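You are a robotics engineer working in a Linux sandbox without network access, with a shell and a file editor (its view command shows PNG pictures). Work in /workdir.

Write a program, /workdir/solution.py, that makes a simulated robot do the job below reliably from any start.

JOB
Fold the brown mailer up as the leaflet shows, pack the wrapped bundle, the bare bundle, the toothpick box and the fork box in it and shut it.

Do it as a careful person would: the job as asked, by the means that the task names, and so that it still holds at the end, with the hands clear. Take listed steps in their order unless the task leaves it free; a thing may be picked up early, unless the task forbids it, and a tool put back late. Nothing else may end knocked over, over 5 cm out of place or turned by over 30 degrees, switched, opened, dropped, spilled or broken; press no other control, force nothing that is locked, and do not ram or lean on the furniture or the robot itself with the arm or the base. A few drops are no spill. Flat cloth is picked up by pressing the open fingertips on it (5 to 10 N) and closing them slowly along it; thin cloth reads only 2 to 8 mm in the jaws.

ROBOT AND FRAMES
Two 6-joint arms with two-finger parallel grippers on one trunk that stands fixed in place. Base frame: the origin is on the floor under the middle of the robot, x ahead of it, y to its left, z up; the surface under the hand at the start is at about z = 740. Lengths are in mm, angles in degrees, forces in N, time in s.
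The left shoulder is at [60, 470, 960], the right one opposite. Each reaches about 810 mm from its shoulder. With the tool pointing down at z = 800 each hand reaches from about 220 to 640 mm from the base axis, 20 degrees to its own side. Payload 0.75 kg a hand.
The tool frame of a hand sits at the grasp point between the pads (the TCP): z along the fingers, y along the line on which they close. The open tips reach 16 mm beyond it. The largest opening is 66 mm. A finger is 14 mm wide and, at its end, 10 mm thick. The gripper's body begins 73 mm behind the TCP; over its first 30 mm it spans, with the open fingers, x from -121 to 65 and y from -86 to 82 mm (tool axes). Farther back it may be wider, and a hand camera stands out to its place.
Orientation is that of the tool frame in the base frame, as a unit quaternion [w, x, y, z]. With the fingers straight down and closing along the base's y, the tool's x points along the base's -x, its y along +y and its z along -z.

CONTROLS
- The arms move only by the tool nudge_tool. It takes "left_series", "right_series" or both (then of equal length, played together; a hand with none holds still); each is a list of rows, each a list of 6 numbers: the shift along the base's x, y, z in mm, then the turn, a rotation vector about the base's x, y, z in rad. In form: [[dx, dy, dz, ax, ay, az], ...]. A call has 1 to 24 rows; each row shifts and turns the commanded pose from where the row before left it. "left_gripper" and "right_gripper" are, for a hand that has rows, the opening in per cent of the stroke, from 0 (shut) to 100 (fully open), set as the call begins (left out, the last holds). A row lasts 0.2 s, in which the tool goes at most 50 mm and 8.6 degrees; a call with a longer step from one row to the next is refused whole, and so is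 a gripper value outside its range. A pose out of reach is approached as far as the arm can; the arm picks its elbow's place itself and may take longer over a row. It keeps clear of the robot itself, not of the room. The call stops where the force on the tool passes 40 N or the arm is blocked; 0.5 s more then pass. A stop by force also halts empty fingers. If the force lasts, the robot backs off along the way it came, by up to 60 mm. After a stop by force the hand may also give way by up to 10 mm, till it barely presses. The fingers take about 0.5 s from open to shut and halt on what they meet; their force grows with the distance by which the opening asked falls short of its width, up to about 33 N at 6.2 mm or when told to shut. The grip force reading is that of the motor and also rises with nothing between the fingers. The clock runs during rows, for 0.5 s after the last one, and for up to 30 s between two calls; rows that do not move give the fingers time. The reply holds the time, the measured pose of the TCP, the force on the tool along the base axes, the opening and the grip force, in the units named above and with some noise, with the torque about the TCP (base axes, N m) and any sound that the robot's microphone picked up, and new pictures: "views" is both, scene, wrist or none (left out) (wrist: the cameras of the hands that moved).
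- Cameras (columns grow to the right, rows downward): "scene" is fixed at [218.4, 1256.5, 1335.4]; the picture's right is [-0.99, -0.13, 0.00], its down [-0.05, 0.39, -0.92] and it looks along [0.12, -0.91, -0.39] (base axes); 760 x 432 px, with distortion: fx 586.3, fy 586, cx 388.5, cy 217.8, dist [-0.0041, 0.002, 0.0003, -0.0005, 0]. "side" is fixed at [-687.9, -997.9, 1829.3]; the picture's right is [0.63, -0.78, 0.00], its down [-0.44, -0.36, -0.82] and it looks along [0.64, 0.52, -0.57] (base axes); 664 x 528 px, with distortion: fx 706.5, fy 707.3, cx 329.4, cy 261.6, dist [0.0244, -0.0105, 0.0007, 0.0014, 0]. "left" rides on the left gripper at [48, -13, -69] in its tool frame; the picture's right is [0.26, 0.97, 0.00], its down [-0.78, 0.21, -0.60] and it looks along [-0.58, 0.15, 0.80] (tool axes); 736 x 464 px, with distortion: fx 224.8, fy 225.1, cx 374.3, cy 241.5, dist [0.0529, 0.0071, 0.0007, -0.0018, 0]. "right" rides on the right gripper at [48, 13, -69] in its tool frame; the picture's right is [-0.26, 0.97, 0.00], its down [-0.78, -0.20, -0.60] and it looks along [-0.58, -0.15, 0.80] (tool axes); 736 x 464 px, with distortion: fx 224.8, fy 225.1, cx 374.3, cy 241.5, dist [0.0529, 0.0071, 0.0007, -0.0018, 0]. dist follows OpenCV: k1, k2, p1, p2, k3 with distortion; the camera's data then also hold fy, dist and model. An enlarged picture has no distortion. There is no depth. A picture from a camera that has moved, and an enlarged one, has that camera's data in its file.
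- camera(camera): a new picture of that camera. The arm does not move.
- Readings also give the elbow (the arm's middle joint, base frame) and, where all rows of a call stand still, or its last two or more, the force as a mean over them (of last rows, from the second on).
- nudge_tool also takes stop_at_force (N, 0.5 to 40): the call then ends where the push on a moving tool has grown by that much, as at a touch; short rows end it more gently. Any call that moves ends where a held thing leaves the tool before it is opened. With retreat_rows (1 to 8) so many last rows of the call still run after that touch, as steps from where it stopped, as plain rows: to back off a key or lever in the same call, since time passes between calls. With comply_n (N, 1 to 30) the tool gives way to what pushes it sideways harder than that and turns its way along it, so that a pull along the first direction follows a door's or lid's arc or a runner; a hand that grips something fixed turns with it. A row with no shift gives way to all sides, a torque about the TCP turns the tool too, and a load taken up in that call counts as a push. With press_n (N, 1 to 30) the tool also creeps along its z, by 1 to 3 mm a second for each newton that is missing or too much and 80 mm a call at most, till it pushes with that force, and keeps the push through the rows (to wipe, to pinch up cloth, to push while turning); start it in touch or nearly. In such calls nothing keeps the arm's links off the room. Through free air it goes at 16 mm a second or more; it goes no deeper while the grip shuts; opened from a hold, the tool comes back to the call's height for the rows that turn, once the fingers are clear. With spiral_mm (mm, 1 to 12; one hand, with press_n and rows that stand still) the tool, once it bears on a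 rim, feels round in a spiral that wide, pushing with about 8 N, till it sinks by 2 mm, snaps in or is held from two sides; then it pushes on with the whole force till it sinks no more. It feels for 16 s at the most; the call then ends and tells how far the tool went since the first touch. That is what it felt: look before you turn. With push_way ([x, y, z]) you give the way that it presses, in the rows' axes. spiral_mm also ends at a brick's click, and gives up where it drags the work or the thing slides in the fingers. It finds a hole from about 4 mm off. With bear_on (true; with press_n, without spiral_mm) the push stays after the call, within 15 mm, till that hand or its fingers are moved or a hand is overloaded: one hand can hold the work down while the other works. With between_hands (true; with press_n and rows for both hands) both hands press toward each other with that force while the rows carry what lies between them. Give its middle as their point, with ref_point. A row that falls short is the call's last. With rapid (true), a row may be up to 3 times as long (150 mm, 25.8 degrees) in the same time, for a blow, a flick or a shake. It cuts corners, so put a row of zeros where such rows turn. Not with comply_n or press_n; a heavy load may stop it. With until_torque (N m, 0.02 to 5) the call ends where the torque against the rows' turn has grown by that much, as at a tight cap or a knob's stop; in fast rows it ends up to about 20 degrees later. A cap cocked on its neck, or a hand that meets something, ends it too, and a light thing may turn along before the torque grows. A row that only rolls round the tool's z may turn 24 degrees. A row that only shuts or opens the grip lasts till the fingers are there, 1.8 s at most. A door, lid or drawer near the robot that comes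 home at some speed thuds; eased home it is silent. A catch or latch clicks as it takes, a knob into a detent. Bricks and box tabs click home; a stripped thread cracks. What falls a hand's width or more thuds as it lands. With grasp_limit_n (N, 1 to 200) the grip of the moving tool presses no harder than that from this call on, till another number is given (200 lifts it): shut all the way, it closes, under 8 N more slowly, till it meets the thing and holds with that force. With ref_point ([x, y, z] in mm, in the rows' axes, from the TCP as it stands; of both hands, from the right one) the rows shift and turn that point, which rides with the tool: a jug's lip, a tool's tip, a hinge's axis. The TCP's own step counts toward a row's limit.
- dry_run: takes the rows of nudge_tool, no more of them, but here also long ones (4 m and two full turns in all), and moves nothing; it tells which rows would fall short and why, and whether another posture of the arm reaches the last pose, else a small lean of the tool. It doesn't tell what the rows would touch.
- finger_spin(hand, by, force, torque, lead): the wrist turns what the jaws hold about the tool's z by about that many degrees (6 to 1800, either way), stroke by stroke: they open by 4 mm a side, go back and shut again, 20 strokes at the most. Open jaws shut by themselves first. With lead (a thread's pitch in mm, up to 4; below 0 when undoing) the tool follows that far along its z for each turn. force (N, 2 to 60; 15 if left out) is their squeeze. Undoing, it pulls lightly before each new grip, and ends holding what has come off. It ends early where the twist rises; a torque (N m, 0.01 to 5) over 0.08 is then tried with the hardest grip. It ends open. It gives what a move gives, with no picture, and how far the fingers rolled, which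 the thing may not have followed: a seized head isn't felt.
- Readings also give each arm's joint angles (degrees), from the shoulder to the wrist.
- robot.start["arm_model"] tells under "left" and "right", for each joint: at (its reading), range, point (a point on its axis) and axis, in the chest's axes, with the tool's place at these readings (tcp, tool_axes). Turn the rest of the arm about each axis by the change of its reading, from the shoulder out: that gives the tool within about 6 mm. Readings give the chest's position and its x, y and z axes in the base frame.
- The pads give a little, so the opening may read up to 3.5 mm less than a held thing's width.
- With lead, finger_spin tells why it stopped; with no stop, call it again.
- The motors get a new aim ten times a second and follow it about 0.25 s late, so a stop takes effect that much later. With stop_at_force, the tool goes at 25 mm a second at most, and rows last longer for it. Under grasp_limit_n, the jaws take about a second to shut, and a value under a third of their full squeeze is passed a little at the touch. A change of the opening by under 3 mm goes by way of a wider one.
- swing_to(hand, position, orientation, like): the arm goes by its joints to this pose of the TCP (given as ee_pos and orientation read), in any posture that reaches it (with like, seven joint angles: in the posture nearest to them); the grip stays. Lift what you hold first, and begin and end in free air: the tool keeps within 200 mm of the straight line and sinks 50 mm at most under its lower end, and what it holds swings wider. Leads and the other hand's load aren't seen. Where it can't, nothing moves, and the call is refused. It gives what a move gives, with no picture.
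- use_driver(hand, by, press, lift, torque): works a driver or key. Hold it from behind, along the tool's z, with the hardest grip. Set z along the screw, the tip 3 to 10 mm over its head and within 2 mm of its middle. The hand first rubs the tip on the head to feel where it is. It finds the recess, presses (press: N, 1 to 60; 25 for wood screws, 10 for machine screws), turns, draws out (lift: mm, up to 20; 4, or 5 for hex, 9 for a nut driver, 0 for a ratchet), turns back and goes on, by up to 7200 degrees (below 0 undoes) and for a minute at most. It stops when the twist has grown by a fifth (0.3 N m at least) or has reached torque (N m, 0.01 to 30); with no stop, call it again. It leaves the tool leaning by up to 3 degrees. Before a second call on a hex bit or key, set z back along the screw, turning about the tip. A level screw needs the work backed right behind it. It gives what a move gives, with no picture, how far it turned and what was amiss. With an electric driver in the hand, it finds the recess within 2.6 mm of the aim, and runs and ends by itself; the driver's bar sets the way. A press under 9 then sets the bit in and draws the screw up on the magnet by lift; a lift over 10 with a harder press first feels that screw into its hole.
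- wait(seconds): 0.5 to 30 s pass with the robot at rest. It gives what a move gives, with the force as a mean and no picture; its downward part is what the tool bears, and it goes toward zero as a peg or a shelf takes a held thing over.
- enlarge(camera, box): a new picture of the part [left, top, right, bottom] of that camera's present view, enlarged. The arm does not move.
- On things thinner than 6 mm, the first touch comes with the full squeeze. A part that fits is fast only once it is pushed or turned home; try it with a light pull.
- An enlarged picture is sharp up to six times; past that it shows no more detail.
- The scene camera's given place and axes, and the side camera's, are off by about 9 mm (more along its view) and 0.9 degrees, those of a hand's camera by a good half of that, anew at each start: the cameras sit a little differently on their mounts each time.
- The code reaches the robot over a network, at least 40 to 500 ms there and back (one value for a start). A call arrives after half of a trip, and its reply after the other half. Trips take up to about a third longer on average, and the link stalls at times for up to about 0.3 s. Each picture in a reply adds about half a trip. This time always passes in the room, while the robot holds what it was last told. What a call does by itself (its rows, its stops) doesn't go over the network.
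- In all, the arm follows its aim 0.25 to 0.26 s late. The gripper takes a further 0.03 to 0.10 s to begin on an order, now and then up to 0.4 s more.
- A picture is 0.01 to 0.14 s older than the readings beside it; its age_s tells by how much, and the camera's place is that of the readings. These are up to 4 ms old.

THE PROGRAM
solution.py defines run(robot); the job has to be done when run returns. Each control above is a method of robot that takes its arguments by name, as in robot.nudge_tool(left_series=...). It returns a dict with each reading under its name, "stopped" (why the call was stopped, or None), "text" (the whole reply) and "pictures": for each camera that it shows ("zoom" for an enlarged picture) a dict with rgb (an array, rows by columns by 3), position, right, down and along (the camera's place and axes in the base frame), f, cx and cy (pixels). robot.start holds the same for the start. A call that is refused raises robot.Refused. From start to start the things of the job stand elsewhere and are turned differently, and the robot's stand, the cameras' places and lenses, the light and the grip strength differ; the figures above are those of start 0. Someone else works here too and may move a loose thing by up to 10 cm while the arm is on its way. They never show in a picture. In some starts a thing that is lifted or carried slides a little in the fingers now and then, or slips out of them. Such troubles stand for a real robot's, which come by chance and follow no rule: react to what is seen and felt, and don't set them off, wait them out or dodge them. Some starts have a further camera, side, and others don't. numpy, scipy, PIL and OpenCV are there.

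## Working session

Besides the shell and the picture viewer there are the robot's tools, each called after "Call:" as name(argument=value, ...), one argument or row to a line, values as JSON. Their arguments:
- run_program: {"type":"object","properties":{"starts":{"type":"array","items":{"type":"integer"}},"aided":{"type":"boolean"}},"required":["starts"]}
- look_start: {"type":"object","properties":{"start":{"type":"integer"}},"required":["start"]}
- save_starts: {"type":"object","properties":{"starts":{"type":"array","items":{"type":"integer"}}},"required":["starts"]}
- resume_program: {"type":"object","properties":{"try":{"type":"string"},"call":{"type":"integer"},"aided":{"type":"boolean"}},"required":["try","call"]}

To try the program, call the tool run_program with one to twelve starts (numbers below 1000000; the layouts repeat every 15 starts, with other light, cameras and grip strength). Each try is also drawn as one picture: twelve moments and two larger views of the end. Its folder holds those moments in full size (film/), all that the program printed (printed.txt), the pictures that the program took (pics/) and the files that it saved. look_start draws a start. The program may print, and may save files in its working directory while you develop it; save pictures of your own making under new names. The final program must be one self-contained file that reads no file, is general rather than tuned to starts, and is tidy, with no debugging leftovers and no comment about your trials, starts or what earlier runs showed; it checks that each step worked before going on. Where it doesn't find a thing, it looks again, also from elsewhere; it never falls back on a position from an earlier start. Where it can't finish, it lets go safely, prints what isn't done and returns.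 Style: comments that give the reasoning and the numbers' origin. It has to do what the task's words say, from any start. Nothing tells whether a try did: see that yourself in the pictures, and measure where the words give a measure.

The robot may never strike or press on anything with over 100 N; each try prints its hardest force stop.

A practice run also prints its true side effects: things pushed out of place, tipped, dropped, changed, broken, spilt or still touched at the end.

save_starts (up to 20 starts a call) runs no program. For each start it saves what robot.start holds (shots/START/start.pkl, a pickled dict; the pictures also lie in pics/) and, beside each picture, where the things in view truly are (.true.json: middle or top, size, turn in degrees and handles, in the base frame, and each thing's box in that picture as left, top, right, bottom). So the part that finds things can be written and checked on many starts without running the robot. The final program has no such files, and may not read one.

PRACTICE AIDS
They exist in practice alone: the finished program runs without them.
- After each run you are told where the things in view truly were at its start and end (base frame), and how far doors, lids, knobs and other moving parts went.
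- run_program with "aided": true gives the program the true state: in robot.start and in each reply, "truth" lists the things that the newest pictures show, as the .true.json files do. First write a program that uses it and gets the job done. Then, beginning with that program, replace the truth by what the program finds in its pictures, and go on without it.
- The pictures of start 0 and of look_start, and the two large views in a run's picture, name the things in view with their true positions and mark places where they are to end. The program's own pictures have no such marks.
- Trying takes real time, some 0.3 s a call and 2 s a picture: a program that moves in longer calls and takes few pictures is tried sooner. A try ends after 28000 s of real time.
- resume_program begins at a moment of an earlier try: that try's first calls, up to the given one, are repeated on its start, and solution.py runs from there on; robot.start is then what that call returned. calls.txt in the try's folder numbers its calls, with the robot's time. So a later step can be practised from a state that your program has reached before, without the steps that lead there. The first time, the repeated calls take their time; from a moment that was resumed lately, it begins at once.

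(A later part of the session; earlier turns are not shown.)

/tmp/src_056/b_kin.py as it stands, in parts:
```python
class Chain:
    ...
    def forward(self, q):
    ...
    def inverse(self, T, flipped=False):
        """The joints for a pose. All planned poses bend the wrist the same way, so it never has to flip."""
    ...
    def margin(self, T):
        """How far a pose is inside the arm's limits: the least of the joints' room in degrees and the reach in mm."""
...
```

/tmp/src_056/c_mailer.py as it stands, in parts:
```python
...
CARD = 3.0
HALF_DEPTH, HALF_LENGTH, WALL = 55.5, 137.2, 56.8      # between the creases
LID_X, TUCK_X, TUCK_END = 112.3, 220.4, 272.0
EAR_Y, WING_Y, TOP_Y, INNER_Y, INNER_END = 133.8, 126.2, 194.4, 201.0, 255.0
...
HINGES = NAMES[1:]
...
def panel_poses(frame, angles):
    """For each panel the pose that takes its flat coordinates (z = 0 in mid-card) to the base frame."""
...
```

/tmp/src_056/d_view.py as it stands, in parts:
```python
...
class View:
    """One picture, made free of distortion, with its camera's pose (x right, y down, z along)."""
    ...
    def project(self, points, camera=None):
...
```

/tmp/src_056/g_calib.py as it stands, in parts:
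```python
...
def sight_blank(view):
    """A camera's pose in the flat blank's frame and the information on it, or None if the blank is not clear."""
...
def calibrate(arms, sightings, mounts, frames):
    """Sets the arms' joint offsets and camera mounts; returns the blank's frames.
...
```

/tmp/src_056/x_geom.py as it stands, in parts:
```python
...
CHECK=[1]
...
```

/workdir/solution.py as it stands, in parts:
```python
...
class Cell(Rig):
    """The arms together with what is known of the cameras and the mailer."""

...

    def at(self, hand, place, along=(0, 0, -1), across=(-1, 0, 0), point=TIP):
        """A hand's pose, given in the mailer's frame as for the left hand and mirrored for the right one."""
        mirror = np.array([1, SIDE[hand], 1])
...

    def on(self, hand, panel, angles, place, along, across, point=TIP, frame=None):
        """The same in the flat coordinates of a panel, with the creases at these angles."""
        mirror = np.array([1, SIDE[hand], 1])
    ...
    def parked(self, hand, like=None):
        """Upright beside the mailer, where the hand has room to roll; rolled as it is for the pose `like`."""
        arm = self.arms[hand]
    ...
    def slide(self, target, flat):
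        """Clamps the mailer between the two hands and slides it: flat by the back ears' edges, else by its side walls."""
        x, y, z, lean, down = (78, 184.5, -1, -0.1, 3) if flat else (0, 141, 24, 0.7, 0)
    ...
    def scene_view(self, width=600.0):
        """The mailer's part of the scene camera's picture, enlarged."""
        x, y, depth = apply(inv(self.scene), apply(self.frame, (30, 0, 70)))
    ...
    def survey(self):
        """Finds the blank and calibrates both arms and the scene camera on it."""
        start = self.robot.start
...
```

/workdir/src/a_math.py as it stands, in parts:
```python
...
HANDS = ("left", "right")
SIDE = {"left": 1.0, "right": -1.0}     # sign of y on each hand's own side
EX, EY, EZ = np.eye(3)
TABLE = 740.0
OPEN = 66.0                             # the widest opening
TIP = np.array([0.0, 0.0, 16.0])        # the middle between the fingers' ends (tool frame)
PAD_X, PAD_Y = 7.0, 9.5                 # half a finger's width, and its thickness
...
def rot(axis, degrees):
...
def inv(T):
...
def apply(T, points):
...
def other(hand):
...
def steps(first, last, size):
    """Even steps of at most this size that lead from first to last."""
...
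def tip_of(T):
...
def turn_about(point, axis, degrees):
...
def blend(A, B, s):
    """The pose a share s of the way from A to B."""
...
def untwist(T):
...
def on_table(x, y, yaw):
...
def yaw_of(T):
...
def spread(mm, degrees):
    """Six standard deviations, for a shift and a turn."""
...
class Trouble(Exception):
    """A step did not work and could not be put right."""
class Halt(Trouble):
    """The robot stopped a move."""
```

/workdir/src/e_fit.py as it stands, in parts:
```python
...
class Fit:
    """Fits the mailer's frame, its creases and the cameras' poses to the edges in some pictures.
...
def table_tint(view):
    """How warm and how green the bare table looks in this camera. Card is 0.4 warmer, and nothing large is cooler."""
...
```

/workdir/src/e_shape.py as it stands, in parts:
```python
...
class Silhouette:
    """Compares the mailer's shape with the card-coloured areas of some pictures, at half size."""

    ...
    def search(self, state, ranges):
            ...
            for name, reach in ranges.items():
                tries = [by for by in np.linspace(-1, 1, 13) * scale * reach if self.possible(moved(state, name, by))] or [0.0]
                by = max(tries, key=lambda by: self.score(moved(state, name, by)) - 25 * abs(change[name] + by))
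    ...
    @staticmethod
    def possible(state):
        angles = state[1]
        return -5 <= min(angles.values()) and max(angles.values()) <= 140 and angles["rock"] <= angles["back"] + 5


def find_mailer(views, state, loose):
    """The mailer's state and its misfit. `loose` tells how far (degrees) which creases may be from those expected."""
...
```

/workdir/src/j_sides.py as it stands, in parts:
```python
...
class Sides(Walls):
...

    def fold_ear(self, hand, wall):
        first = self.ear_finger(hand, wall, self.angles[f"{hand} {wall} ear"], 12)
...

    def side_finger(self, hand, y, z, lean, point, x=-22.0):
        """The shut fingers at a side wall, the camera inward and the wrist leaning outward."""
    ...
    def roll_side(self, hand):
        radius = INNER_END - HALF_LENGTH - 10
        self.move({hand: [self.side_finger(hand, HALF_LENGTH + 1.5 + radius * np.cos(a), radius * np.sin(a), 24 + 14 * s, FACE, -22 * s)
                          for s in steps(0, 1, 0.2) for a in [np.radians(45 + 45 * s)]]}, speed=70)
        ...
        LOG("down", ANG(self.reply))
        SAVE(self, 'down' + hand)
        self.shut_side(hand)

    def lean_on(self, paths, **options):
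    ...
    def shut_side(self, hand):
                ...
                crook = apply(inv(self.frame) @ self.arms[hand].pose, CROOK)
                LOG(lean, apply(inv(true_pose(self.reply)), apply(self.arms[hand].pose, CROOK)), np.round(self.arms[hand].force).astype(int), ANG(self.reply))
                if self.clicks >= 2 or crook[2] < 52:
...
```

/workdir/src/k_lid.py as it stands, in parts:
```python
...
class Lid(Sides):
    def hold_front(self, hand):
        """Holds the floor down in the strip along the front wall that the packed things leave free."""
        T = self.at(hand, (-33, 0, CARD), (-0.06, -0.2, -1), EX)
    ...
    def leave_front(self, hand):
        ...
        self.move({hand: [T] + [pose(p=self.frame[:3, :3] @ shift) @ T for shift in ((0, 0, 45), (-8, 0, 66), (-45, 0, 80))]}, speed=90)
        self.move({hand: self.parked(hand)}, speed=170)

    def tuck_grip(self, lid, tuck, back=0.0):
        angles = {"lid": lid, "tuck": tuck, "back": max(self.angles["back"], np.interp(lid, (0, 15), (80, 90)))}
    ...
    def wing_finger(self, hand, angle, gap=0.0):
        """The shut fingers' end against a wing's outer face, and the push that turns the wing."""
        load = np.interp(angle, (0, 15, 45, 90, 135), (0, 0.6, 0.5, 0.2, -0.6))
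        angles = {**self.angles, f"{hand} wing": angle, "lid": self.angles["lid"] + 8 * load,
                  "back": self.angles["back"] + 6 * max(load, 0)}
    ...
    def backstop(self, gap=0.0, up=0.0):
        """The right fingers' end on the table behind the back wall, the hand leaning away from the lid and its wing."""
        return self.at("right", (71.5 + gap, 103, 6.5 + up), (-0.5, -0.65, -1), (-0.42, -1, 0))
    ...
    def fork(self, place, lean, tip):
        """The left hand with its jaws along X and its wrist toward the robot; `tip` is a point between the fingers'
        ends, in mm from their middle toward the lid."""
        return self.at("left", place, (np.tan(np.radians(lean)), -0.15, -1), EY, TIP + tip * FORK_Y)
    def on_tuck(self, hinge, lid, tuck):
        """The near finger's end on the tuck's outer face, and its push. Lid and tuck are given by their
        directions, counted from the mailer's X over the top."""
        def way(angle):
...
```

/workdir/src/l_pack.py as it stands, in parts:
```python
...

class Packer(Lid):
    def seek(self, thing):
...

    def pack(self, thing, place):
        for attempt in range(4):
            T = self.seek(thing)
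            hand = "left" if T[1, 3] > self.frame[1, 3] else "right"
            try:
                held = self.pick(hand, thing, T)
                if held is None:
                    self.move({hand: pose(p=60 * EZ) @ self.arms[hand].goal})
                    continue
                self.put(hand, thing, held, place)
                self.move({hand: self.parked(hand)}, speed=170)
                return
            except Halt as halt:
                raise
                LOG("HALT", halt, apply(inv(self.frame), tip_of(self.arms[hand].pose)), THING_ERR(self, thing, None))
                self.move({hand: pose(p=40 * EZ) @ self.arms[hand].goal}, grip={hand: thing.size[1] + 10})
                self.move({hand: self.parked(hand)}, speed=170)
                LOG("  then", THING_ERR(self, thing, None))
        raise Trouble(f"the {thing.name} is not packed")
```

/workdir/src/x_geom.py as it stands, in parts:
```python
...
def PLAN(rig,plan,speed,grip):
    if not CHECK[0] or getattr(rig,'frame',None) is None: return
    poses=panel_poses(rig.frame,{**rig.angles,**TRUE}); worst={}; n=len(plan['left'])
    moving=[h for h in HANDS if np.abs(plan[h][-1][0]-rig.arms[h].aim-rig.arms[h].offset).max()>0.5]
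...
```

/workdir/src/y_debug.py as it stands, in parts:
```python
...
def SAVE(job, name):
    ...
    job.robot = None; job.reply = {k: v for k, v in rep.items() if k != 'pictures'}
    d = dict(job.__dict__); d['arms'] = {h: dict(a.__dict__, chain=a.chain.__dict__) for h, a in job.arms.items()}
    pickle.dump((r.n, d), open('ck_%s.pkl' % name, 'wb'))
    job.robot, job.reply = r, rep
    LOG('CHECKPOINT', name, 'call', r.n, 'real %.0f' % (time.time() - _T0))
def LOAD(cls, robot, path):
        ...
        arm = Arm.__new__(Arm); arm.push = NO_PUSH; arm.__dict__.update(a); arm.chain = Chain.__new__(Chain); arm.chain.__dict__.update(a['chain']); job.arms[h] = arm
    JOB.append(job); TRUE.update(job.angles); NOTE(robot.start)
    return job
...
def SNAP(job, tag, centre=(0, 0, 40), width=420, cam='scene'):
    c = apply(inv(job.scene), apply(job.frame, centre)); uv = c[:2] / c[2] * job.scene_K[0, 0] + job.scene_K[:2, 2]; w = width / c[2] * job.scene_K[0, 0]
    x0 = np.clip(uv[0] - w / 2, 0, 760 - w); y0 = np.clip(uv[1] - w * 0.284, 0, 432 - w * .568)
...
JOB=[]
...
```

View /workdir/tmp/p.png

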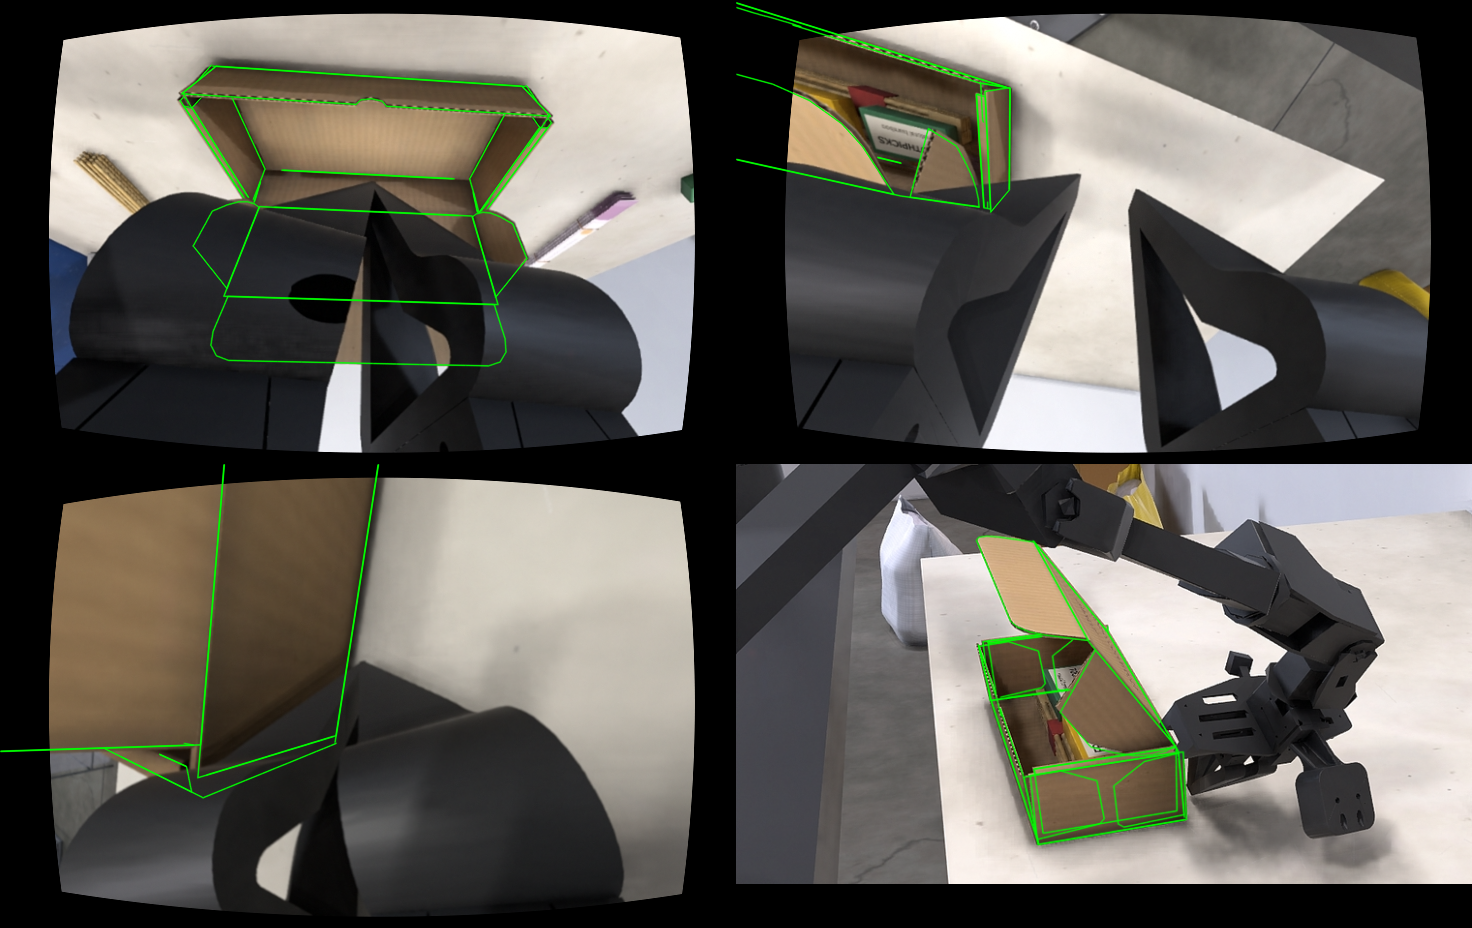

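```bash
cd /workdir; mkdir -p bak/c9a; cp src/*.py bak/c9a/
python3 - <<'EOF'
s=open('src/e_shape.py').read()
a=s.index('def find_mailer')
s=s[:a]+'''def find_mailer(views, states, loose):
    """The mailer's state and its misfit, from some likely states; `loose` names the creases that may differ from them."""
    shape = Silhouette(views, states[0][0])
    ranges = dict.fromkeys(loose, 30)
    best = shape.search(states[0], {**ranges, "x": 18, "y": 18, "yaw": 6})
    if shape.misfit(best) > 0.02:
        others = [shape.search(state, {**ranges, "x": 18, "y": 18, "yaw": 6}) for state in states[1:]]
        best = max([best] + others, key=lambda state: shape.score(state) + 600 * (state is best))
    if shape.misfit(best) > 0.06:
        others = [shape.search(state, {"x": 120, "y": 120, "yaw": 36, "rock": 45, **ranges}) for state in [best] + states]
        best = max([best] + others, key=lambda state: shape.score(state) + 600 * (state is best))
    frame, angles = best
    raised = angles["rock"] > 4
    angle_sd = {name: 5.0 if name in loose else 3.0 if name in ("front", "back") else 1.0 for name in HINGES}
    fit = Fit(views, tilted(frame, angles["rock"]), angles, spread(4, (0.1, 3, 1.5)) if raised else spread((4, 4, 0.3), (0.1, 0.3, 1.5)),
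              angle_sd, [spread(1.5, 0.25 if view.K[0, 0] < 400 else 0.03) for view in views], (8, 5, 3, 3))
    rock = np.degrees(np.arcsin(-fit.frame[2, 0])) * raised
    frame = fit.frame @ inv(tilted(np.eye(4), rock))
    state = on_table(*frame[:2, 3], yaw_of(frame)), {**fit.angles, "rock": rock}
    return state, shape.misfit(state)
'''
s=s.replace('''                tries = [by for by in np.linspace(-1, 1, 13) * scale * reach if self.possible(moved(state, name, by))] or [0.0]''','''                tries = [by for by in np.arange(-6, 7) / 6 * scale * reach if by == 0 or self.possible(moved(state, name, by), name)]''')
s=s.replace('''    def possible(state):
        angles = state[1]
        return -5 <= min(angles.values()) and max(angles.values()) <= 140 and angles["rock"] <= angles["back"] + 5''','''    def possible(state, name):
        angles = state[1]
        return -2 <= angles.get("rock" if name == "lift" else name, 0) <= 140 and angles["rock"] <= max(angles["back"], 0) + 5''')
open('src/e_shape.py','w').write(s)
EOF
cat > src/h_job.py <<'EOF'


PARK = (-50, 255, 115)
# Tip, way of the fingers and side of the camera, from which a hand sees its half of the mailer past its open fingers.
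LOOKOUTS = (((-70, 150, 170), (0.4, -0.4, -1), (-1, 0.7, 0)), ((-20, 260, 200), (0, -0.5, -1), (-0.3, 1, 0)))


class Cell(Rig):
    """The arms together with what is known of the cameras and the mailer."""

    def __init__(self, robot):
        super().__init__(robot)
        self.frame = None                # the mailer's pose on the table
        self.angles = dict.fromkeys(HINGES + ["rock"], 0.0)
        self.scene_start = View(robot.start["pictures"]["scene"])
        self.scene = self.scene_start.given      # the scene camera's true pose, once it is calibrated

    def at(self, hand, place, along=(0, 0, -1), across=(-1, 0, 0), point=TIP):
        """A hand's pose, given in the mailer's frame as for the left hand and mirrored for the right one."""
        mirror = np.array([1, SIDE[hand], 1])
        return self.frame @ hand_pose(mirror * place, mirror * along, mirror * across, mirror * point)

    def on(self, hand, panel, angles, place, along, across, point=TIP, frame=None):
        """The same in the flat coordinates of a panel, with the creases at these angles."""
        mirror = np.array([1, SIDE[hand], 1])
        poses = panel_poses(self.frame if frame is None else frame, {**self.angles, **angles})
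        return poses[panel] @ hand_pose(mirror * place, mirror * along, mirror * across, mirror * point)

    def shifted(self, T, *shift):
        return pose(p=self.frame[:3, :3] @ shift) @ T

    def parked(self, hand, like=None):
        """Upright beside the mailer, where the hand has room to roll; rolled as it is for the pose `like`."""
        arm = self.arms[hand]
        T = self.at(hand, PARK)
        T[:2, 3] = np.clip(T[:2, 3] * (1, SIDE[hand]), (290, 200), (400, 400)) * (1, SIDE[hand])
        q, w = arm.chain.inverse(T), arm.chain.inverse(arm.goal if like is None else like)
        q[5] = np.clip(w[5] + w[3] * np.cos(np.radians(w[4])), -170, 170)
        return arm.chain.forward(q)

    def park(self, *hands):
        self.move({hand: self.parked(hand) for hand in hands}, speed=170)

    def travel(self, goals, opening=0.0):
        self.move({hand: [self.parked(hand), self.parked(hand, T), T] for hand, T in goals.items()}, speed=170,
                  grip=dict.fromkeys(goals, opening), free=goals)

    def withdraw(self):
        """Lets go and takes both hands out of the work: back along the fingers, up, outward and then to the side."""
        self.move({hand: arm.goal for hand, arm in self.arms.items()}, pause=3,
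                  grip={hand: min(arm.opening + 10, OPEN) for hand, arm in self.arms.items() if arm.opening > 1})
        for hand in HANDS:
            arm = self.arms[hand]
            T = next(T for T in (self.back_off(hand, 45), self.shifted(arm.goal, 0, 0, 30), arm.goal) if arm.chain.margin(T) >= 0)
            _, y, z = apply(inv(self.frame), tip_of(T))
            up = self.shifted(T, 0, 0, max(0, 90 - z))
            out = self.shifted(up, 0, SIDE[hand] * max(0, 230 - SIDE[hand] * y), 0)
            self.move({hand: [T for T in (T, up, out) if arm.chain.margin(T) >= 0] + [self.parked(hand)]}, speed=70)

    def hand_view(self, hand):
        view = View(self.robot.camera(camera=hand)["pictures"][hand])
        view.pose, view.tint = self.arms[hand].pose @ self.arms[hand].mount, self.arms[hand].tint
        return view

    def scene_view(self, width=640.0):
        """The mailer's part of the scene camera's picture, enlarged."""
        whole = self.scene_start
        middle, depth = whole.project(apply(self.frame, (50, 0, 50)), self.scene)
        half = whole.size / whole.size[0] * width / 2 / depth * whole.K[0, 0]
        middle = np.clip(middle, half, whole.size - half)
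        view = View(self.robot.enlarge(camera="scene", box=[int(v) for v in (*(middle - half), *(middle + half))])["pictures"]["zoom"])
        view.pose, view.tint = self.scene @ inv(whole.given) @ view.given, table_tint(whole)
        return view

    def look(self, hands, expected=None):
        """Measures the mailer from where these hands are and with the scene camera. `expected` holds the angles that
        the last step should have left. Tells whether the mailer was made out."""
        expected = expected or {}
        views = [self.hand_view(hand) for hand in hands] + [self.scene_view()]
        loose = ["lift" if name == "rock" else name for name in expected if name != "back" or "rock" not in expected]
        states = [(self.frame, {**self.angles, **expected})] + [(self.frame, self.angles)] * bool(expected)
        SHOT(self, views, states, loose)
        state, misfit = find_mailer(views, states, loose)
        LOOKED(self, state, misfit, expected)
        if misfit < 0.12:
            self.frame, self.angles = state
        return misfit < 0.12

    def inspect(self, expected=None):
        for lookout in LOOKOUTS:
            self.travel({hand: self.at(hand, *lookout) for hand in HANDS}, OPEN)
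            if self.look(HANDS, expected):
                return
        raise Trouble("the mailer is not as expected, and its shape cannot be made out")

    def until(self, what, done, action, expected=None, tries=3):
        """Repeats a step, with a look after each try, till it has worked."""
        for _ in range(tries):
            if done():
                return
            LOG("STEP", what, "t=%.0f" % self.reply["time_s"])
            try:
                action()
            except Halt as halt:
                LOG("HALT", halt)
                self.withdraw()
            self.inspect(expected)
            SAVE(self, what.replace(" ", "_"))
        if not done():
            raise Trouble(f"could not {what}")

    def slide(self, target):
        """Clamps the mailer between the two hands and slides it: flat by the back ears' edges, else by its side walls."""
        flat = self.angles["back"] < 45
        x, y, z, lean, down = (78, 184.5, -1, -0.1, 3) if flat else (0, 141, 24, 0.7, 0)
        edge, level = TIP - PAD_Y * EY, dict.fromkeys(HANDS, z)

        def clamp(gap, up=0.0, squeeze=0.0):
            return {hand: (self.at(hand, (x, y + gap, level[hand] + up), (0, -lean, -1), -EX, edge),
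                           -SIDE[hand] * squeeze * self.frame[:3, 1] - down * (up == 0) * EZ) for hand in HANDS}
        self.travel({hand: T for hand, (T, _) in clamp(14, 25).items()})
        self.move(clamp(12), speed=25)
        if flat:
            level.update({hand: np.clip(tip_of(self.arms[hand].pose)[2] - TABLE - 1, -5, 3) for hand in HANDS})
        self.move(clamp(0, 0, 5), speed=20)
        start, path = self.frame, []
        for s in steps(0, 1, 0.2):
            self.frame = blend(start, target, s)
            path.append(clamp(0, 0, 5))
        self.move({hand: [stage[hand] for stage in path] for hand in HANDS}, speed=30)
        self.move({hand: [clamp(*stage)[hand] for stage in ((0, 0), (10, 2), (14, 25))] for hand in HANDS}, speed=50)

    def line_up(self, target):
        def there():
            off = inv(target) @ self.frame
            return np.linalg.norm(off[:2, 3]) < 8 and abs(yaw_of(off)) < 2.5
        self.until("line up the mailer", there, lambda: self.slide(target))

    def survey(self):
        """Finds the blank and calibrates both arms and the scene camera on it."""
        start = self.robot.start
        self.frame = find_blank(View(start["pictures"]["left"]))[0]
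        stations = (((-30, 170, 190), (0, 0, -1), (-1, 0.6, 0)), ((-70, 140, 120), (0.35, -0.2, -1), (-1, 0.1, 0)),
                    ((10, 200, 120), (0, -0.5, -1), (-0.2, 1, 0)), ((-70, 200, 90), (0.1, -0.4, -1), (-0.8, 0.8, 0)),
                    ((-40, 130, 110), (-0.1, 0, -1), (-1, -0.3, 0)), LOOKOUTS[0])
        sightings, views = [], {hand: [] for hand in HANDS}
        for station in stations:
            self.move({hand: self.at(hand, *station) for hand in HANDS}, free=HANDS, pause=1)
            for hand in HANDS:
                view = self.hand_view(hand)
                views[hand].append(view)
                seen = sight_blank(view)
                if seen:
                    sightings.append((hand, self.arms[hand].joints, 0, *seen))
        mounts = {hand: fit_mount(views[hand], self.arms[hand].given_mount) for hand in HANDS}
        (self.frame,), misses = calibrate(self.arms, sightings, mounts, [self.frame])
        view = self.scene_view()
        self.scene = self.frame @ sight_blank(view)[0] @ inv(view.given) @ self.scene_start.given
        LOG("survey", len(sightings), misses, self.frame[:2, 3], yaw_of(self.frame), *[self.arms[h].offset for h in HANDS], untwist(inv(self.scene_start.given) @ self.scene) * ([1] * 3 + [57] * 3))
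EOF
cat > src/i_walls.py <<'EOF'


FACE = np.array([PAD_X, 0, TIP[2]])      # the lower edge of the shut fingers' face on the camera's side
UPRIGHT = 68.0


class Walls(Cell):
    def hold_down(self, hand, T, force=15.0):
        """Sets the shut fingers on the card at the pose T and presses."""
        self.move({hand: pose(p=25 * EZ) @ T}, grip={hand: 0}, free=[hand])
        self.move({hand: [T, (T, -force * EZ)]}, speed=30)

    def lift_edge(self, hand, crease, radius, angle):
        """Lifts a flat panel's cut edge by friction. `crease` lies on the table with x from that edge to the crease.

        Returns the function that gives both hands' places for some angles, and the angle reached.
        """
        holder, push = other(hand), 8.0
        way, held = crease[:3, 0], self.arms[holder].goal
        press = self.arms[holder].push
        level = [0.0]

        def finger(x, z, lean, up=0.0):
            return crease @ hand_pose((x, 0, z + level[0]), (np.tan(np.radians(lean)), 0, -1), EX, FACE - up * EZ)

        def arc(angles, force, lean=None, rise=0.0, up=0.0, gap=0.0):
            poses = [finger(-radius * np.cos(np.radians(a)) - gap, radius * np.sin(np.radians(a)),
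                            min(a - 8, 24) if lean is None else lean, up) for a in angles]
            return {hand: [(T, force * way + rise * EZ) for T in poses], holder: [(held, press - 0.6 * force * way)]}

        def butt(lean):
            self.move({hand: [finger(-radius - 7, 0, lean), (finger(-radius - 7, 0, lean), -3 * EZ)], holder: [(held, press)]}, speed=20)
            level[0] = np.clip(apply(self.arms[hand].pose, FACE)[2] - TABLE, -4, 4)
            self.move({hand: [(finger(-radius, 0, lean), -2 * EZ)]}, speed=15)
            self.move(arc([0], push, lean, -1), speed=10)

        def ahead():
            return (tip_of(self.arms[hand].pose) - tip_of(self.arms[hand].goal)) @ way
        if angle > 6:
            self.move(arc([angle], 0, up=7, gap=14), speed=60, grip={hand: 0}, free=[hand])
            self.move(arc([angle], push, up=7), speed=15)
            self.move(arc(steps(angle, max(angle + 2, 22), 2), push, rise=1, up=7), speed=20)
            return arc, max(angle + 2, 22)
        for attempt in range(6):
            self.move({hand: finger(-radius - 8, 6, -8)}, speed=60, grip={hand: 0}, free=[hand])
            butt(-8)
            if attempt == 0:
                rise = np.degrees(np.arange(1, 5) * 2.5 / radius)
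                self.move(arc(rise, push, -8), speed=10)
                self.move(arc(rise[1:2], push, -8), speed=15)
                self.move({hand: [arc(rise[1:2], 0, -8)[hand][0], finger(-radius - 7, 6, -8)], holder: [(held, press)]}, speed=15)
                continue
            before = ahead()
            for low, top, speed in ((0, 10, 15), (10, 22, 25)):
                self.move(arc(steps(low, top, 2), push, rise=1), speed=speed)
                LOG("lift", level[0], before, ahead(), ANG(self.reply))
                if ahead() - before > (5 if top == 10 else 10):
                    break
            else:
                return arc, 22
            self.move({hand: [arc([top], 0)[hand][0], finger(-radius - 12, 60, 0)], holder: [(held, press)]}, speed=40)
        raise Halt("an edge keeps slipping off the finger")

    def raise_front_edge(self):
        y = self.frame[1, 3]
        lift_y, hold = -25 if y > 35 else 25, self.at("left", (103, max(25, 70 - y), CARD))
        self.travel({"left": pose(p=70 * EZ) @ hold, "right": self.at("right", (-125, 110, 110), across=EX)})
        self.hold_down("left", hold)
        self.angles["rock"] = rest = self.angles["back"]
        if rest > 28:
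            return
        self.move({"right": self.at("right", (-130, -lift_y, 50 + 2 * rest), across=EX)})
        arc, angle = self.lift_edge("right", self.frame @ pose(p=(HALF_DEPTH, lift_y, 0)), HALF_DEPTH + 112, rest)
        self.move(arc([angle + 3], 6.0, rise=2, up=6 * (rest > 6)), speed=40)
        self.move(arc(steps(angle + 3, 66, 5), 3.0, rise=2, up=6), speed=40)
        self.wait(20)
        self.move(arc(steps(66, 34, 5), 1.0, up=6), speed=40)
        self.move({"right": self.shifted(self.arms["right"].goal, -22, 0, -5)}, speed=25)

    def fold_front_wall(self):
        def grip(angle, frame, x=-86.0):
            return self.on("right", "front", {"front": angle}, (x, 95, 0), (1, -0.22, 0), EY, frame=frame)

        def slanted(tilt, x):
            raised = tilted(self.frame, tilt)
            front = panel_poses(raised, self.angles)["front"]
            return front @ turn_about(np.array([-99.0, 0, 0]), EY, max(0, 22 - rest)) @ inv(front) @ grip(rest, raised, x)
        rest, tilt = self.angles["front"], max(self.angles["rock"], 35)
        self.move({"right": slanted(tilt, -132)}, grip={"right": 60}, free=["right"])
        if not self.look(["right"], {"rock": tilt, "back": tilt}) or self.angles["rock"] < 26:
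            raise Halt("the front edge has not stayed up")
        flat, tilt = self.frame, self.angles["rock"]
        home = on_table(361, flat[1, 3], 4)
        self.move({"right": [slanted(tilt, -128), slanted(tilt, -86)]}, speed=60)
        self.pinch("right")
        self.move({"left": [self.arms["left"].goal, self.back_off("left", 50), self.at("left", (0, 230, 170))]})
        first = max(rest, 40)
        self.move({"right": [grip(a, tilted(flat, tilt)) for a in steps(max(rest, 22), first, 8)]}, speed=50)
        self.move({"right": [(grip(first + s * (80 - first), tilted(flat, tilt * (1 - s))), -4 * EZ) for s in steps(0, 1, 0.2)]}, speed=50)
        self.move({"right": [(grip(80 + 25 * s, blend(flat, home, s)), -3 * EZ) for s in steps(0, 1, 0.2)]}, speed=50)
        self.frame = home
        self.angles.update(rock=0.0, front=80.0)
        self.move({"right": [(grip(a, home), -6 * EZ) for a in steps(105, 131, 6)]}, speed=50)
        self.wait(40)
        self.move({"right": [grip(a, home) for a in steps(131, 80, 8)]}, speed=50)

    def pinch(self, hand):
        """Shuts the jaws on card, on which they read 1.6 to 2.8 mm."""
        self.set_grip(hand, 0)
        LOG("pinch", self.arms[hand].opening, ANG(self.reply))
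        if not 0.8 < self.arms[hand].opening < 8:
            raise Halt("the jaws missed the card")

    def fold_back_wall(self):
        def grip(angle, y=102.0):
            return self.on("left", "tuck", {"back": angle}, (242, y, 0), -EY, EX)
        self.move({"left": [grip(self.angles["back"] + 25, 200), grip(self.angles["back"], 150)]}, grip={"left": 60}, free=["left"])
        if not self.look(["left"], {"back": self.angles["back"], "front": 80.0}) or self.angles["back"] < 20:
            raise Halt("the lid is not where it can be gripped")
        rest = self.angles["back"]
        self.move({"left": [grip(rest, 145), grip(rest)]}, speed=60)
        self.pinch("left")
        self.set_grip("right", 24)
        self.move({"right": self.back_off("right", 55)})
        self.move({"right": self.at("right", (0, 40, 85), (0.25, 0, -1), EX)}, grip={"right": 0})
        self.hold_down("right", self.at("right", (0, 25, CARD), (0.25, 0, -1), EX))
        self.move({"left": [grip(a) for a in steps(rest, 90, 6)]}, speed=60)
        self.move({"left": [(grip(90), -8 * EZ)], "right": [self.arms["right"].goal]}, speed=60)
        self.move({"right": [self.back_off("right", 70), self.at("right", (-60, 260, 130), across=(0, 1, 0))]})
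        self.angles["back"] = 77.0
        self.move({"left": [(grip(a), -8 * EZ) for a in steps(90, 133, 6)]}, speed=60)
        LOG(ANG(self.reply))
        self.wait(40)
        self.move({"left": [(grip(a), -4 * EZ) for a in steps(133, 80, 6)]}, speed=60)
        self.move({"left": grip(80)})
        self.set_grip("left", 50)
        self.move({"left": self.back_off("left", 60)})
        self.move({"left": self.shifted(self.arms["left"].goal, -100, 60, 0)})

    def fold_long_walls(self):
        if self.angles["front"] < UPRIGHT:
            self.raise_front_edge()
            self.fold_front_wall()
        else:
            T = self.at("right", (22, 25, CARD), (0, -0.2, -1), EX)
            self.travel({"right": pose(p=130 * EZ) @ T, "left": self.at("left", (0, 230, 170))})
            self.hold_down("right", T)
            self.angles["rock"] = 0.0
        self.fold_back_wall()
EOF
python3 - <<'EOF'
s=open('src/j_sides.py').read()
s=s.replace('''        self.move({hand: self.parked(hand)}, speed=170)

    def ear_finger''','''        self.park(hand)

    def ear_finger''')
a=s.index('    def fold_ear'); b=s.index('    def side_finger')
s=s[:a]+'''    def fold_ears(self, hand):
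        self.park(hand)
        self.hold_floor(other(hand))
        for wall in ("front", "back"):
            rest = self.angles[f"{hand} {wall} ear"]
            if rest > UPRIGHT:
                continue
            first = self.ear_finger(hand, wall, rest, 12)
            self.travel({hand: first @ pose(p=(0, 0, -70))})
            self.move({hand: first}, speed=80)
            self.move({hand: [self.ear_finger(hand, wall, a) for a in steps(rest, 134, 12)]}, speed=50)
            LOG(hand, wall, ANG(self.reply))
            self.wait(10)
            self.move({hand: [self.ear_finger(hand, wall, a) for a in steps(134, 62, 12)]}, speed=50)
            self.move({hand: self.back_off(hand, 70)}, speed=90)
        self.park(hand)
        self.leave_floor(other(hand))

    def fold_side(self, hand):
        self.park(hand)
        self.hold_floor(other(hand), 80)
        self.raise_side(hand)
        self.roll_side(hand)
        self.shut_side(hand)
        self.park(hand)
        self.leave_floor(other(hand))

    def raise_side(self, hand):
        s, radius, rest = SIDE[hand], INNER_END - HALF_LENGTH, self.angles[f"{hand} outer"]
        if rest > 6:
            self.travel({hand: self.at(hand, (-2, 268, 100), across=-EY)})
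        else:
            self.travel({hand: self.at(hand, (-2, 240, 40), across=-EY)})
            self.move({hand: [self.at(hand, (-2, y, 10), across=-EY) for y in (240, 280)]}, speed=50)
        arc, angle = self.lift_edge(hand, self.frame @ pose(rot(EZ, -90 * s), (0, s * HALF_LENGTH, 0)), radius, rest)
        self.move(arc([angle + 6], 5.0, rise=1, up=4 + 3 * (rest > 6)), speed=25)
        self.move(arc(steps(angle + 6, max(45, angle + 7), 7), 1.0, up=10), speed=40)
        LOG("45", ANG(self.reply))

'''+s[b:]
s=s.replace("x=-22.0):","x=-25.0):").replace("FACE, -22 * s)","FACE, -25 * s)")
s=s.replace('''        SAVE(self, 'down' + hand)
        self.shut_side(hand)
''','')
s=s.replace("LOG(lean, apply(inv(true_pose(self.reply)), apply(self.arms[hand].pose, CROOK)),","if lean in (38, 12, -6, -16): LOG(lean, crook,")
open('src/j_sides.py','w').write(s)
EOF
git mv -k 2>/dev/null; mv src/l_pack.py src/k_pack.py; mv src/k_lid.py src/l_lid.py
python3 - <<'EOF'
s=open('/workdir/src/k_pack.py').read()
s=s.replace('class Packer(Lid)','class Packer(Sides)')
a=s.index('    def pack(self')
s=s[:a]+'''    def pack(self, thing, place):
        for attempt in range(4):
            LOG("STEP", thing.name, "t=%.0f" % self.reply["time_s"])
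            self.park(*HANDS)
            T = self.seek(thing)
            hand = "left" if T[1, 3] > self.frame[1, 3] else "right"
            try:
                held = self.pick(hand, thing, T)
                if held is None:
                    self.move({hand: pose(p=60 * EZ) @ self.arms[hand].goal})
                    continue
                self.put(hand, thing, held, place)
                self.park(hand)
                return
            except Halt as halt:
                LOG("HALT", halt, apply(inv(self.frame), tip_of(self.arms[hand].pose)), THING_ERR(self, thing, None))
                SAVE(self, "packhalt")
                raise
        raise Trouble(f"the {thing.name} is not packed")
'''
open('/workdir/src/k_pack.py','w').write(s)
EOF
cat > src/l_lid.py <<'EOF'


FORK = 42.0
ABOVE = (10, 0, 175), (0.36, -0.15, -1), EX


class Lid(Packer):
    def hold_front(self, hand):
        """Holds the floor down in the strip along the front wall that the packed things leave free."""
        T = self.at(hand, (-35, 0, CARD), (-0.06, -0.2, -1), EX)
        self.travel({hand: self.shifted(T, 0, 0, 85)})
        self.hold_down(hand, T, 22.0)

    def wing_finger(self, hand, angle, gap=0.0):
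        """The shut fingers' end against a wing's outer face, and the push that turns the wing."""
        load = np.interp(angle, (0, 15, 45, 90, 135), (0, 0.6, 0.5, 0.2, -0.6))
        angles = {**self.angles, f"{hand} wing": angle, "lid": self.angles["lid"] + 8 * load,
                  "back": self.angles["back"] + 6 * max(load, 0)}
        wing = panel_poses(self.frame, angles)[f"{hand} wing"]
        R = self.at(hand, (0, 0, 0), (np.interp(angle, (0, 135), (-0.35, 0.4)), -1, -0.3), EZ)[:3, :3]
        stout = np.abs(wing[:3, 2] @ R[:, :2]) @ (PAD_X, PAD_Y)
        place = apply(wing, (176, SIDE[hand] * (WING_Y + 36), -CARD / 2 - stout - gap))
        return pose(R, place - R @ TIP), wing[:3, 2] * np.interp(angle, (0, 15, 90, 135, 150), (0, 4, 3, 4, 6))

    def fold_wing(self, hand, angle):
        rest = self.angles[f"{hand} wing"]
        self.park(hand)
        self.hold_front(other(hand))
        first = self.wing_finger(hand, rest, 14)[0]
        self.move({hand: [pose(p=(0, 0, 40)) @ first @ pose(p=(0, 0, -60)), first]}, grip={hand: 0}, free=[hand])
        self.move({hand: [self.wing_finger(hand, a) for a in steps(rest, angle, 10)]}, speed=40)
        self.wait(15)
        LOG(hand, "wing", angle, ANG(self.reply))
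        self.move({hand: [self.wing_finger(hand, a)[0] for a in steps(angle, 68, 13)]}, speed=50)
        self.move({hand: self.back_off(hand, 60)}, speed=90)
        self.park(hand)
        self.leave_floor(other(hand))

    def fold_wings(self):
        aims = dict.fromkeys(HANDS, 130.0)
        for _ in range(4):
            for hand in ("right", "left"):
                name = f"{hand} wing"
                if self.angles[name] > 81:
                    continue
                LOG("STEP", name, "t=%.0f" % self.reply["time_s"])
                try:
                    self.fold_wing(hand, aims[hand])
                except Halt:
                    self.withdraw()
                self.inspect({name: 86.0, "back": 88.0})
                self.park("right")
                self.travel({"left": self.at("left", *ABOVE)}, OPEN)
                self.look(["left"], {name: self.angles[name]})
                self.move({"left": self.shifted(self.arms["left"].goal, -60, 0, 0)})
                if self.angles[name] > 55:
                    aims[hand] = min(aims[hand] + (88 - self.angles[name]) / 0.6, 155)
                SAVE(self, name.replace(" ", "_"))
        if min(self.angles[f"{hand} wing"] for hand in HANDS) < 77:
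            raise Trouble("could not fold the lid's wings")

    def backstop(self, gap=0.0, up=0.0):
        """The right fingers' end on the table behind the back wall, the hand leaning away from the lid and its wing."""
        return self.at("right", (68 + gap, 103, 6.5 + up), (-0.5, -0.65, -1), (-0.42, -1, 0))

    def set_backstop(self):
        self.travel({"right": self.shifted(self.backstop(20, 15), 0, -70, 30)})
        self.move({"right": self.backstop(14, 15)}, free=["right"])
        self.move({"right": [self.backstop(0, 3), (self.backstop(), -15 * EZ)]}, speed=25)

    def tuck_grip(self, lid, tuck, back=0.0):
        angles = {"lid": lid, "tuck": tuck, "back": max(self.angles["back"], np.interp(lid, (0, 15), (80, 90)))}
        return self.on("left", "tuck", angles, (TUCK_X + 28, 102 + back, 0), -EY, EX)

    def break_lid(self):
        lid, tuck = self.angles["lid"], self.angles["tuck"]
        self.travel({"left": self.tuck_grip(lid, tuck, 45)}, 44)
        self.move({"left": self.tuck_grip(lid, tuck)}, speed=60)
        self.pinch("left")
        self.move({"left": [(self.tuck_grip(lid + s * (16 - lid), tuck + s * (80 - tuck)), -10 * EZ) for s in steps(0, 1, 0.1)]}, speed=50)
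        self.wait(10)
        self.move({"left": [(self.tuck_grip(c, np.interp(c, (25, 54), (80, 60))), -np.interp(c, (16, 40), (10, 5)) * EZ)
                            for c in steps(16, 54, 6)]}, speed=30)
        self.wait(12)
        self.move({"left": [self.tuck_grip(54 - 22 * s, 60 - 14 * s) for s in steps(0, 1, 0.2)]}, speed=50)
        self.set_grip("left", 22)
        self.move({"left": self.tuck_grip(32, 46, 50)}, speed=60)
        self.move({"left": self.at("left", (-50, 240, 190))})

    def fork(self, place, lean, tip):
        """The left hand with its jaws along X and its wrist toward the robot; `tip` is a point between the fingers'
        ends, in mm from their middle toward the lid."""
        return self.at("left", place, (np.tan(np.radians(lean)), -0.15, -1), EY, TIP + tip * EY)

    def on_tuck(self, hinge, lid, tuck, lean, down):
        """The near finger's end on the tuck's outer face, and its push. Lid and tuck are given by their
        directions, counted from the mailer's X over the top."""
        def way(angle):
            return np.array([np.cos(np.radians(angle)), 0, np.sin(np.radians(angle))])
        proud = CARD / 2 + PAD_Y * max(0, np.sin(np.radians(180 + lean - tuck)))
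        place = hinge + (TUCK_X - LID_X) * way(lid) + 23 * way(tuck) - proud * way(tuck + 90)
        return self.fork(place, lean, -FORK / 2), self.frame[:3, :3] @ (7 * way(tuck + 90) + down * way(tuck))

    def close_lid(self):
        way, stop = self.frame[:3, 0], self.arms["right"].goal
        lid = self.angles["back"] + self.angles["lid"]
        tuck = lid + self.angles["tuck"]
        free = np.array([HALF_DEPTH + WALL * np.cos(np.radians(self.angles["back"])), -98, WALL + 1])
        hinge = np.array([apply(inv(self.frame), tip_of(stop))[0] - 9.5, -98, WALL + 1])
        first = self.on_tuck(free, lid, tuck, 20, 0)[0]
        self.move({"left": [self.at("left", (-50, 230, 220), across=EY), pose(p=35 * EZ) @ first]}, speed=170, grip={"left": FORK}, free=["left"])
        self.move({"left": pose(p=4 * EZ) @ first}, speed=40)
        stages = [(free + s * (hinge - free), lid + s * (max(lid, 142) - lid), tuck + s * (240 - tuck), 20 - 8 * s, 2) for s in steps(0, 1, 0.25)]
        stages += [(hinge, a, a + 110, a - 143, down) for a, down in ((146, 4), (151, 6), (157, 6), (163, 6))]
        for k, stage in enumerate(stages):
            T, push = self.on_tuck(*stage)
            self.move({"left": (T, push), "right": (stop, -15 * EZ - way * max(0, 0.8 * push @ way))}, speed=25)
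            LOG(np.array(stage[1:]), "err", (tip_of(self.arms["left"].pose) - tip_of(T)) @ self.frame[:3, :3], ANG(self.reply))
        if not self.look([], {"lid": 70.0, "tuck": 110.0}) or self.angles["lid"] + self.angles["tuck"] < 165:
            raise Halt("the tuck is not inside the front wall")
        far = apply(inv(self.frame) @ T, TIP + FORK / 2 * EY)
        self.move({"left": (self.fork(far, 0, FORK / 2), 2 * way - 4 * EZ), "right": (stop, -15 * EZ)}, speed=25)
        LOG("eased", ANG(self.reply))
        self.move({"left": [(self.fork((far[0] - 3, -98, z), 0, FORK / 2), -force * EZ) for z, force in ((far[2] - 2, 4), (60, 7), (58, 16))]},
                  speed=20, grip={"left": 60})
        LOG("err", (tip_of(self.arms["left"].pose) - tip_of(self.arms["left"].goal)) @ self.frame[:3, :3], ANG(self.reply))
        self.wait(30)
        T = self.arms["left"].goal
        self.move({"left": [T, pose(p=50 * EZ) @ T], "right": [stop, self.shifted(stop, 8, -40, 25)]}, speed=30)
        self.move({"right": self.shifted(stop, 8, -130, 90)})
        self.park(*HANDS)

    def shut(self):
        self.park("left")
        self.set_backstop()
        if self.angles["lid"] < 25 or self.angles["tuck"] < 35:
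            self.break_lid()
            if not self.look(["left"], {"lid": 32.0, "tuck": 45.0}) or self.angles["lid"] < 20:
                raise Halt("the lid has not stayed bent")
            SAVE(self, "broken")
        self.close_lid()
EOF
cat > src/m_main.py <<'EOF'


class Job(Lid):
    def prepare(self):
        self.survey()
        BIAS(self)
        y = self.frame[1, 3]
        self.line_up(on_table(383, y + np.clip(30 - y, -10, 10), 0))

    def stand(self, *names):
        return lambda: min(self.angles[name] for name in names) > UPRIGHT

    def fold(self):
        self.until("fold the front and back walls", self.stand("front", "back"), self.fold_long_walls, {"front": 77.0, "back": 77.0})
        for hand in HANDS:
            ears = f"{hand} front ear", f"{hand} back ear"
            self.until(f"fold the {hand} ears", self.stand(*ears), lambda: self.fold_ears(hand), dict.fromkeys(ears, 80.0))
        for hand in ("right", "left"):
            locked = {f"{hand} outer": 89.5, f"{hand} top": 82.0, f"{hand} inner": 97.0, f"{hand} front ear": 89.5, f"{hand} back ear": 89.5}
            self.until(f"lock the {hand} side", lambda: self.angles[f"{hand} outer"] > 84, lambda: self.fold_side(hand), locked)

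    def fill(self):
        for thing, place in zip(THINGS, PLACES):
            self.pack(thing, place)
        self.inspect()
        SAVE(self, "packed")

    def close(self):
        self.line_up(on_table(361, 35, 4))
        self.fold_wings()
        self.until("shut the lid", lambda: self.angles["back"] + self.angles["lid"] > 176, self.shut, {"lid": 90.0, "tuck": 88.0})
EOF
python3 - <<'EOF'
s=open('/workdir/src/y_debug.py').read()
a=s.index('_SH=[0]')
s=s[:a]+'''def SHOT(j,views,states,loose):
    d=dict(states=states,loose=loose,true=dict(TRUE),truth=j.robot.last.get('truth'),bias=getattr(j,'bias',np.eye(4)),
           views=[dict(png=cv2.imencode('.png',v.rgb)[1],K=v.K,pose=v.pose,tint=v.tint) for v in views])
    pickle.dump(d,open('shot_%03d.pkl'%j.robot.n,'wb'))
def BIAS(j):
    if 'truth' in j.robot.start: j.bias=j.frame@inv(true_pose(j.robot.start)); LOG('bias',(j.frame-true_pose(j.robot.start))[:2,3],yaw_of(j.bias))
    SAVE(j,'survey')
def brief(k): return k.replace('left ','L').replace('right ','R').replace(' ','_')
def LOOKED(j,state,misfit,expected):
    r=j.robot.last; f,a=state; o=['LOOK #%d %.3f'%(j.robot.n,misfit),f[:2,3],'%.1f'%yaw_of(f)]
    if any(t['name']=='brown mailer' for t in r.get('truth',[])) and a['rock']<4:
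        e=inv(j.bias@true_pose(r))@f; o+=['err',e[:2,3],'%.1f'%yaw_of(e)]
    LOG(*o,*['%s=%.0f/%.0f'%(brief(k),v,TRUE.get(k,-99)) for k,v in a.items() if k in expected or abs(v-TRUE.get(k,v))>4],'|',ANG(r))
'''
s=s.replace("d = dict(job.__dict__); d['arms']","d = dict(job.__dict__); d['scene_start'] = d['scene_start'].__dict__ and {k: getattr(job.scene_start, k) for k in ('rgb', 'K', 'given')}; d['arms']")
s=s.replace("    JOB.append(job); TRUE.update","    v = d['scene_start']; T = v['given']; job.scene_start = View(dict(rgb=v['rgb'], f=v['K'][0, 0], fy=v['K'][1, 1], cx=v['K'][0, 2], cy=v['K'][1, 2], right=T[:3, 0], down=T[:3, 1], along=T[:3, 2], position=T[:3, 3]))\n    JOB.append(job); TRUE.update")
s=s.replace("open('ck_%s.pkl' % name, 'wb')","open('ck_%03d.pkl' % r.n, 'wb')").replace("LOG('CHECKPOINT', name, 'call', r.n, 'real %.0f' % (time.time() - _T0))","LOG('CK', r.n, 'real %.0f' % (time.time() - _T0))")
s=s.replace("job.scene_K","job.scene_start.K")
open('/workdir/src/y_debug.py','w').write(s)
EOF
cat > exp/full.py <<'EOF'


def go(robot):
    j=Job(Counting(robot)); JOB.append(j); QUIET[0]=1; CHECK[0]=0
    j.prepare(); j.fold(); j.fill(); j.close()
    LOG('END',*[THING_ERR(j,t,None) for t in THINGS],'real %.0f'%(time.time()-_T0))
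EOF
./build.sh exp/full.py
cat > tmp/dry.py <<'EOF'
# whole job with an ideal robot: clearance warnings for a start frame
exec(open('/workdir/tmp/fake.py').read())
def THING_ERR(*a): return ''
def ANG(*a): return ''
def BIAS(*a): pass
_LOG0=LOG
def LOG(*a):
    if str(a[0]).strip().startswith(('NEAR','STEP','HALT')): _LOG0(*a)
def look(s,hands,expected=None):
    s.angles.update(expected or {})
    if 'left outer' in (expected or {}): s.angles.update(front=84,back=84)
    return True
Job.look=look; Job.hand_view=lambda s,h:None; Job.in_jaws=lambda s,h,t,held:held
Job.pinch=lambda s,h:s.set_grip(h,2)
lay=int(sys.argv[1]); st=pickle.load(open('/workdir/shots/%d/start.pkl'%lay,'rb'))
tr={t['name']:t for f in glob.glob('/workdir/shots/%d/pics/*.true.json'%lay) for t in (lambda d:d if isinstance(d,list) else d['things'])(json.load(open(f)))}
def place_of(th):
    t=tr[th.name]; return pose(rot(EZ,t['yaw']+(90 if t['size'][1]>t['size'][0] else 0)),t['centre'])
def find_thing(thing,view,level,guess=None): return (guess if guess is not None else place_of(thing)),0.9
class R: start=st
j=Job(R); j.robot=Fake(j); m=tr['brown mailer']; j.frame=on_table(*m['centre'][:2],(m['yaw']+180)%180-90)
og=Job.set_grip
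def sg(s,h,mm):
    og(s,h,mm)
    if mm==0 and s.__dict__.get('w'): s.robot.g[h]=s.arms[h].opening=s.w-1.5
Job.set_grip=sg
op=Job.pick
def pk(s,h,th,T): s.w=th.size[1]; r=op(s,h,th,T); s.w=0; return r
Job.pick=pk
ow=Job.wait
def wt(s,t): ow(s,t); s.clicks=2 if sys._getframe(1).f_code.co_name=='shut_side' and sys._getframe(1).f_locals['lean']<-15 else 0
Job.wait=wt
CHECK[0]=0; j.move({h:j.at(h,*LOOKOUTS[0]) for h in HANDS}); CHECK[0]=1
y=j.frame[1,3]; j.line_up(on_table(383,y+np.clip(30-y,-10,10),0)); j.fold(); j.fill(); j.close(); print('calls',j.robot.n,'time',j.robot.t)
EOF
sed -i 's/    poses=panel_poses(rig.frame,{\*\*rig.angles,\*\*TRUE})/    poses=panel_poses(tilted(rig.frame,rig.angles.get("rock",0)),{**rig.angles,**TRUE})/' src/x_geom.py
(python3 tmp/dry.py 6 > tmp/d6.txt 2>&1 &  python3 tmp/dry.py 10 > tmp/d10.txt 2>&1; wait); cut -c1-230 tmp/d6.txt; tail -3 tmp/d10.txt
```

```text
STEP line up the mailer t=3
STEP fold the front and back walls t=19
  NEAR fold_long_walls:fold_front_wall:96 #33 L pad/back 0@2/18
  NEAR fold_long_walls:fold_front_wall:99 #35 R cube/right front ear 3@9/10
  NEAR fold_long_walls:fold_front_wall:100 #36 R cube/right front ear 4@0/15
  NEAR fold_long_walls:fold_back_wall:117 #40 L d405/table 23@37/38
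  NEAR fold_long_walls:fold_back_wall:121 #42 L d405/table 23@4/5
STEP fold the left ears t=273
  NEAR <lambda>:fold_ears:36 #74 L rail/table 24@4/5
STEP fold the right ears t=349
  NEAR <lambda>:fold_ears:36 #94 R rail/table 25@4/5
STEP lock the right side t=425
STEP lock the left side t=584
STEP wrapped bundle t=747
  NEAR pack:put:81 #202 L rail/front 5@9/10
STEP bare bundle t=778
STEP toothpick box t=808
STEP fork box t=838
STEP line up the mailer t=873
  NEAR <lambda>:slide:130 #253 L d405/left wing 0@0/10
STEP right wing t=889
STEP left wing t=969
STEP shut the lid t=1056
  NEAR shut:set_backstop:69 #300 R d405/table 22@8/9
  NEAR shut:close_lid:117 #320 L cube/tuck 2@9/10
  NEAR shut:close_lid:117 #321 L cube/tuck 0@2/6
  NEAR shut:close_lid:117 #322 L rail/tuck 0@5/7; L cube/tuck 0@0/7
  NEAR shut:close_lid:117 #323 L rail/tuck 0@0/7; L cube/tuck 0@0/7
  NEAR shut:close_lid:129 #326 R d405/table 22@0/15
calls 329 time 1208.1999999999985
  NEAR shut:close_lid:117 #321 L rail/tuck 0@0/7; L cube/tuck 0@0/7
  NEAR shut:close_lid:129 #324 R d405/table 22@0/15
calls 327 time 1203.3999999999985
```

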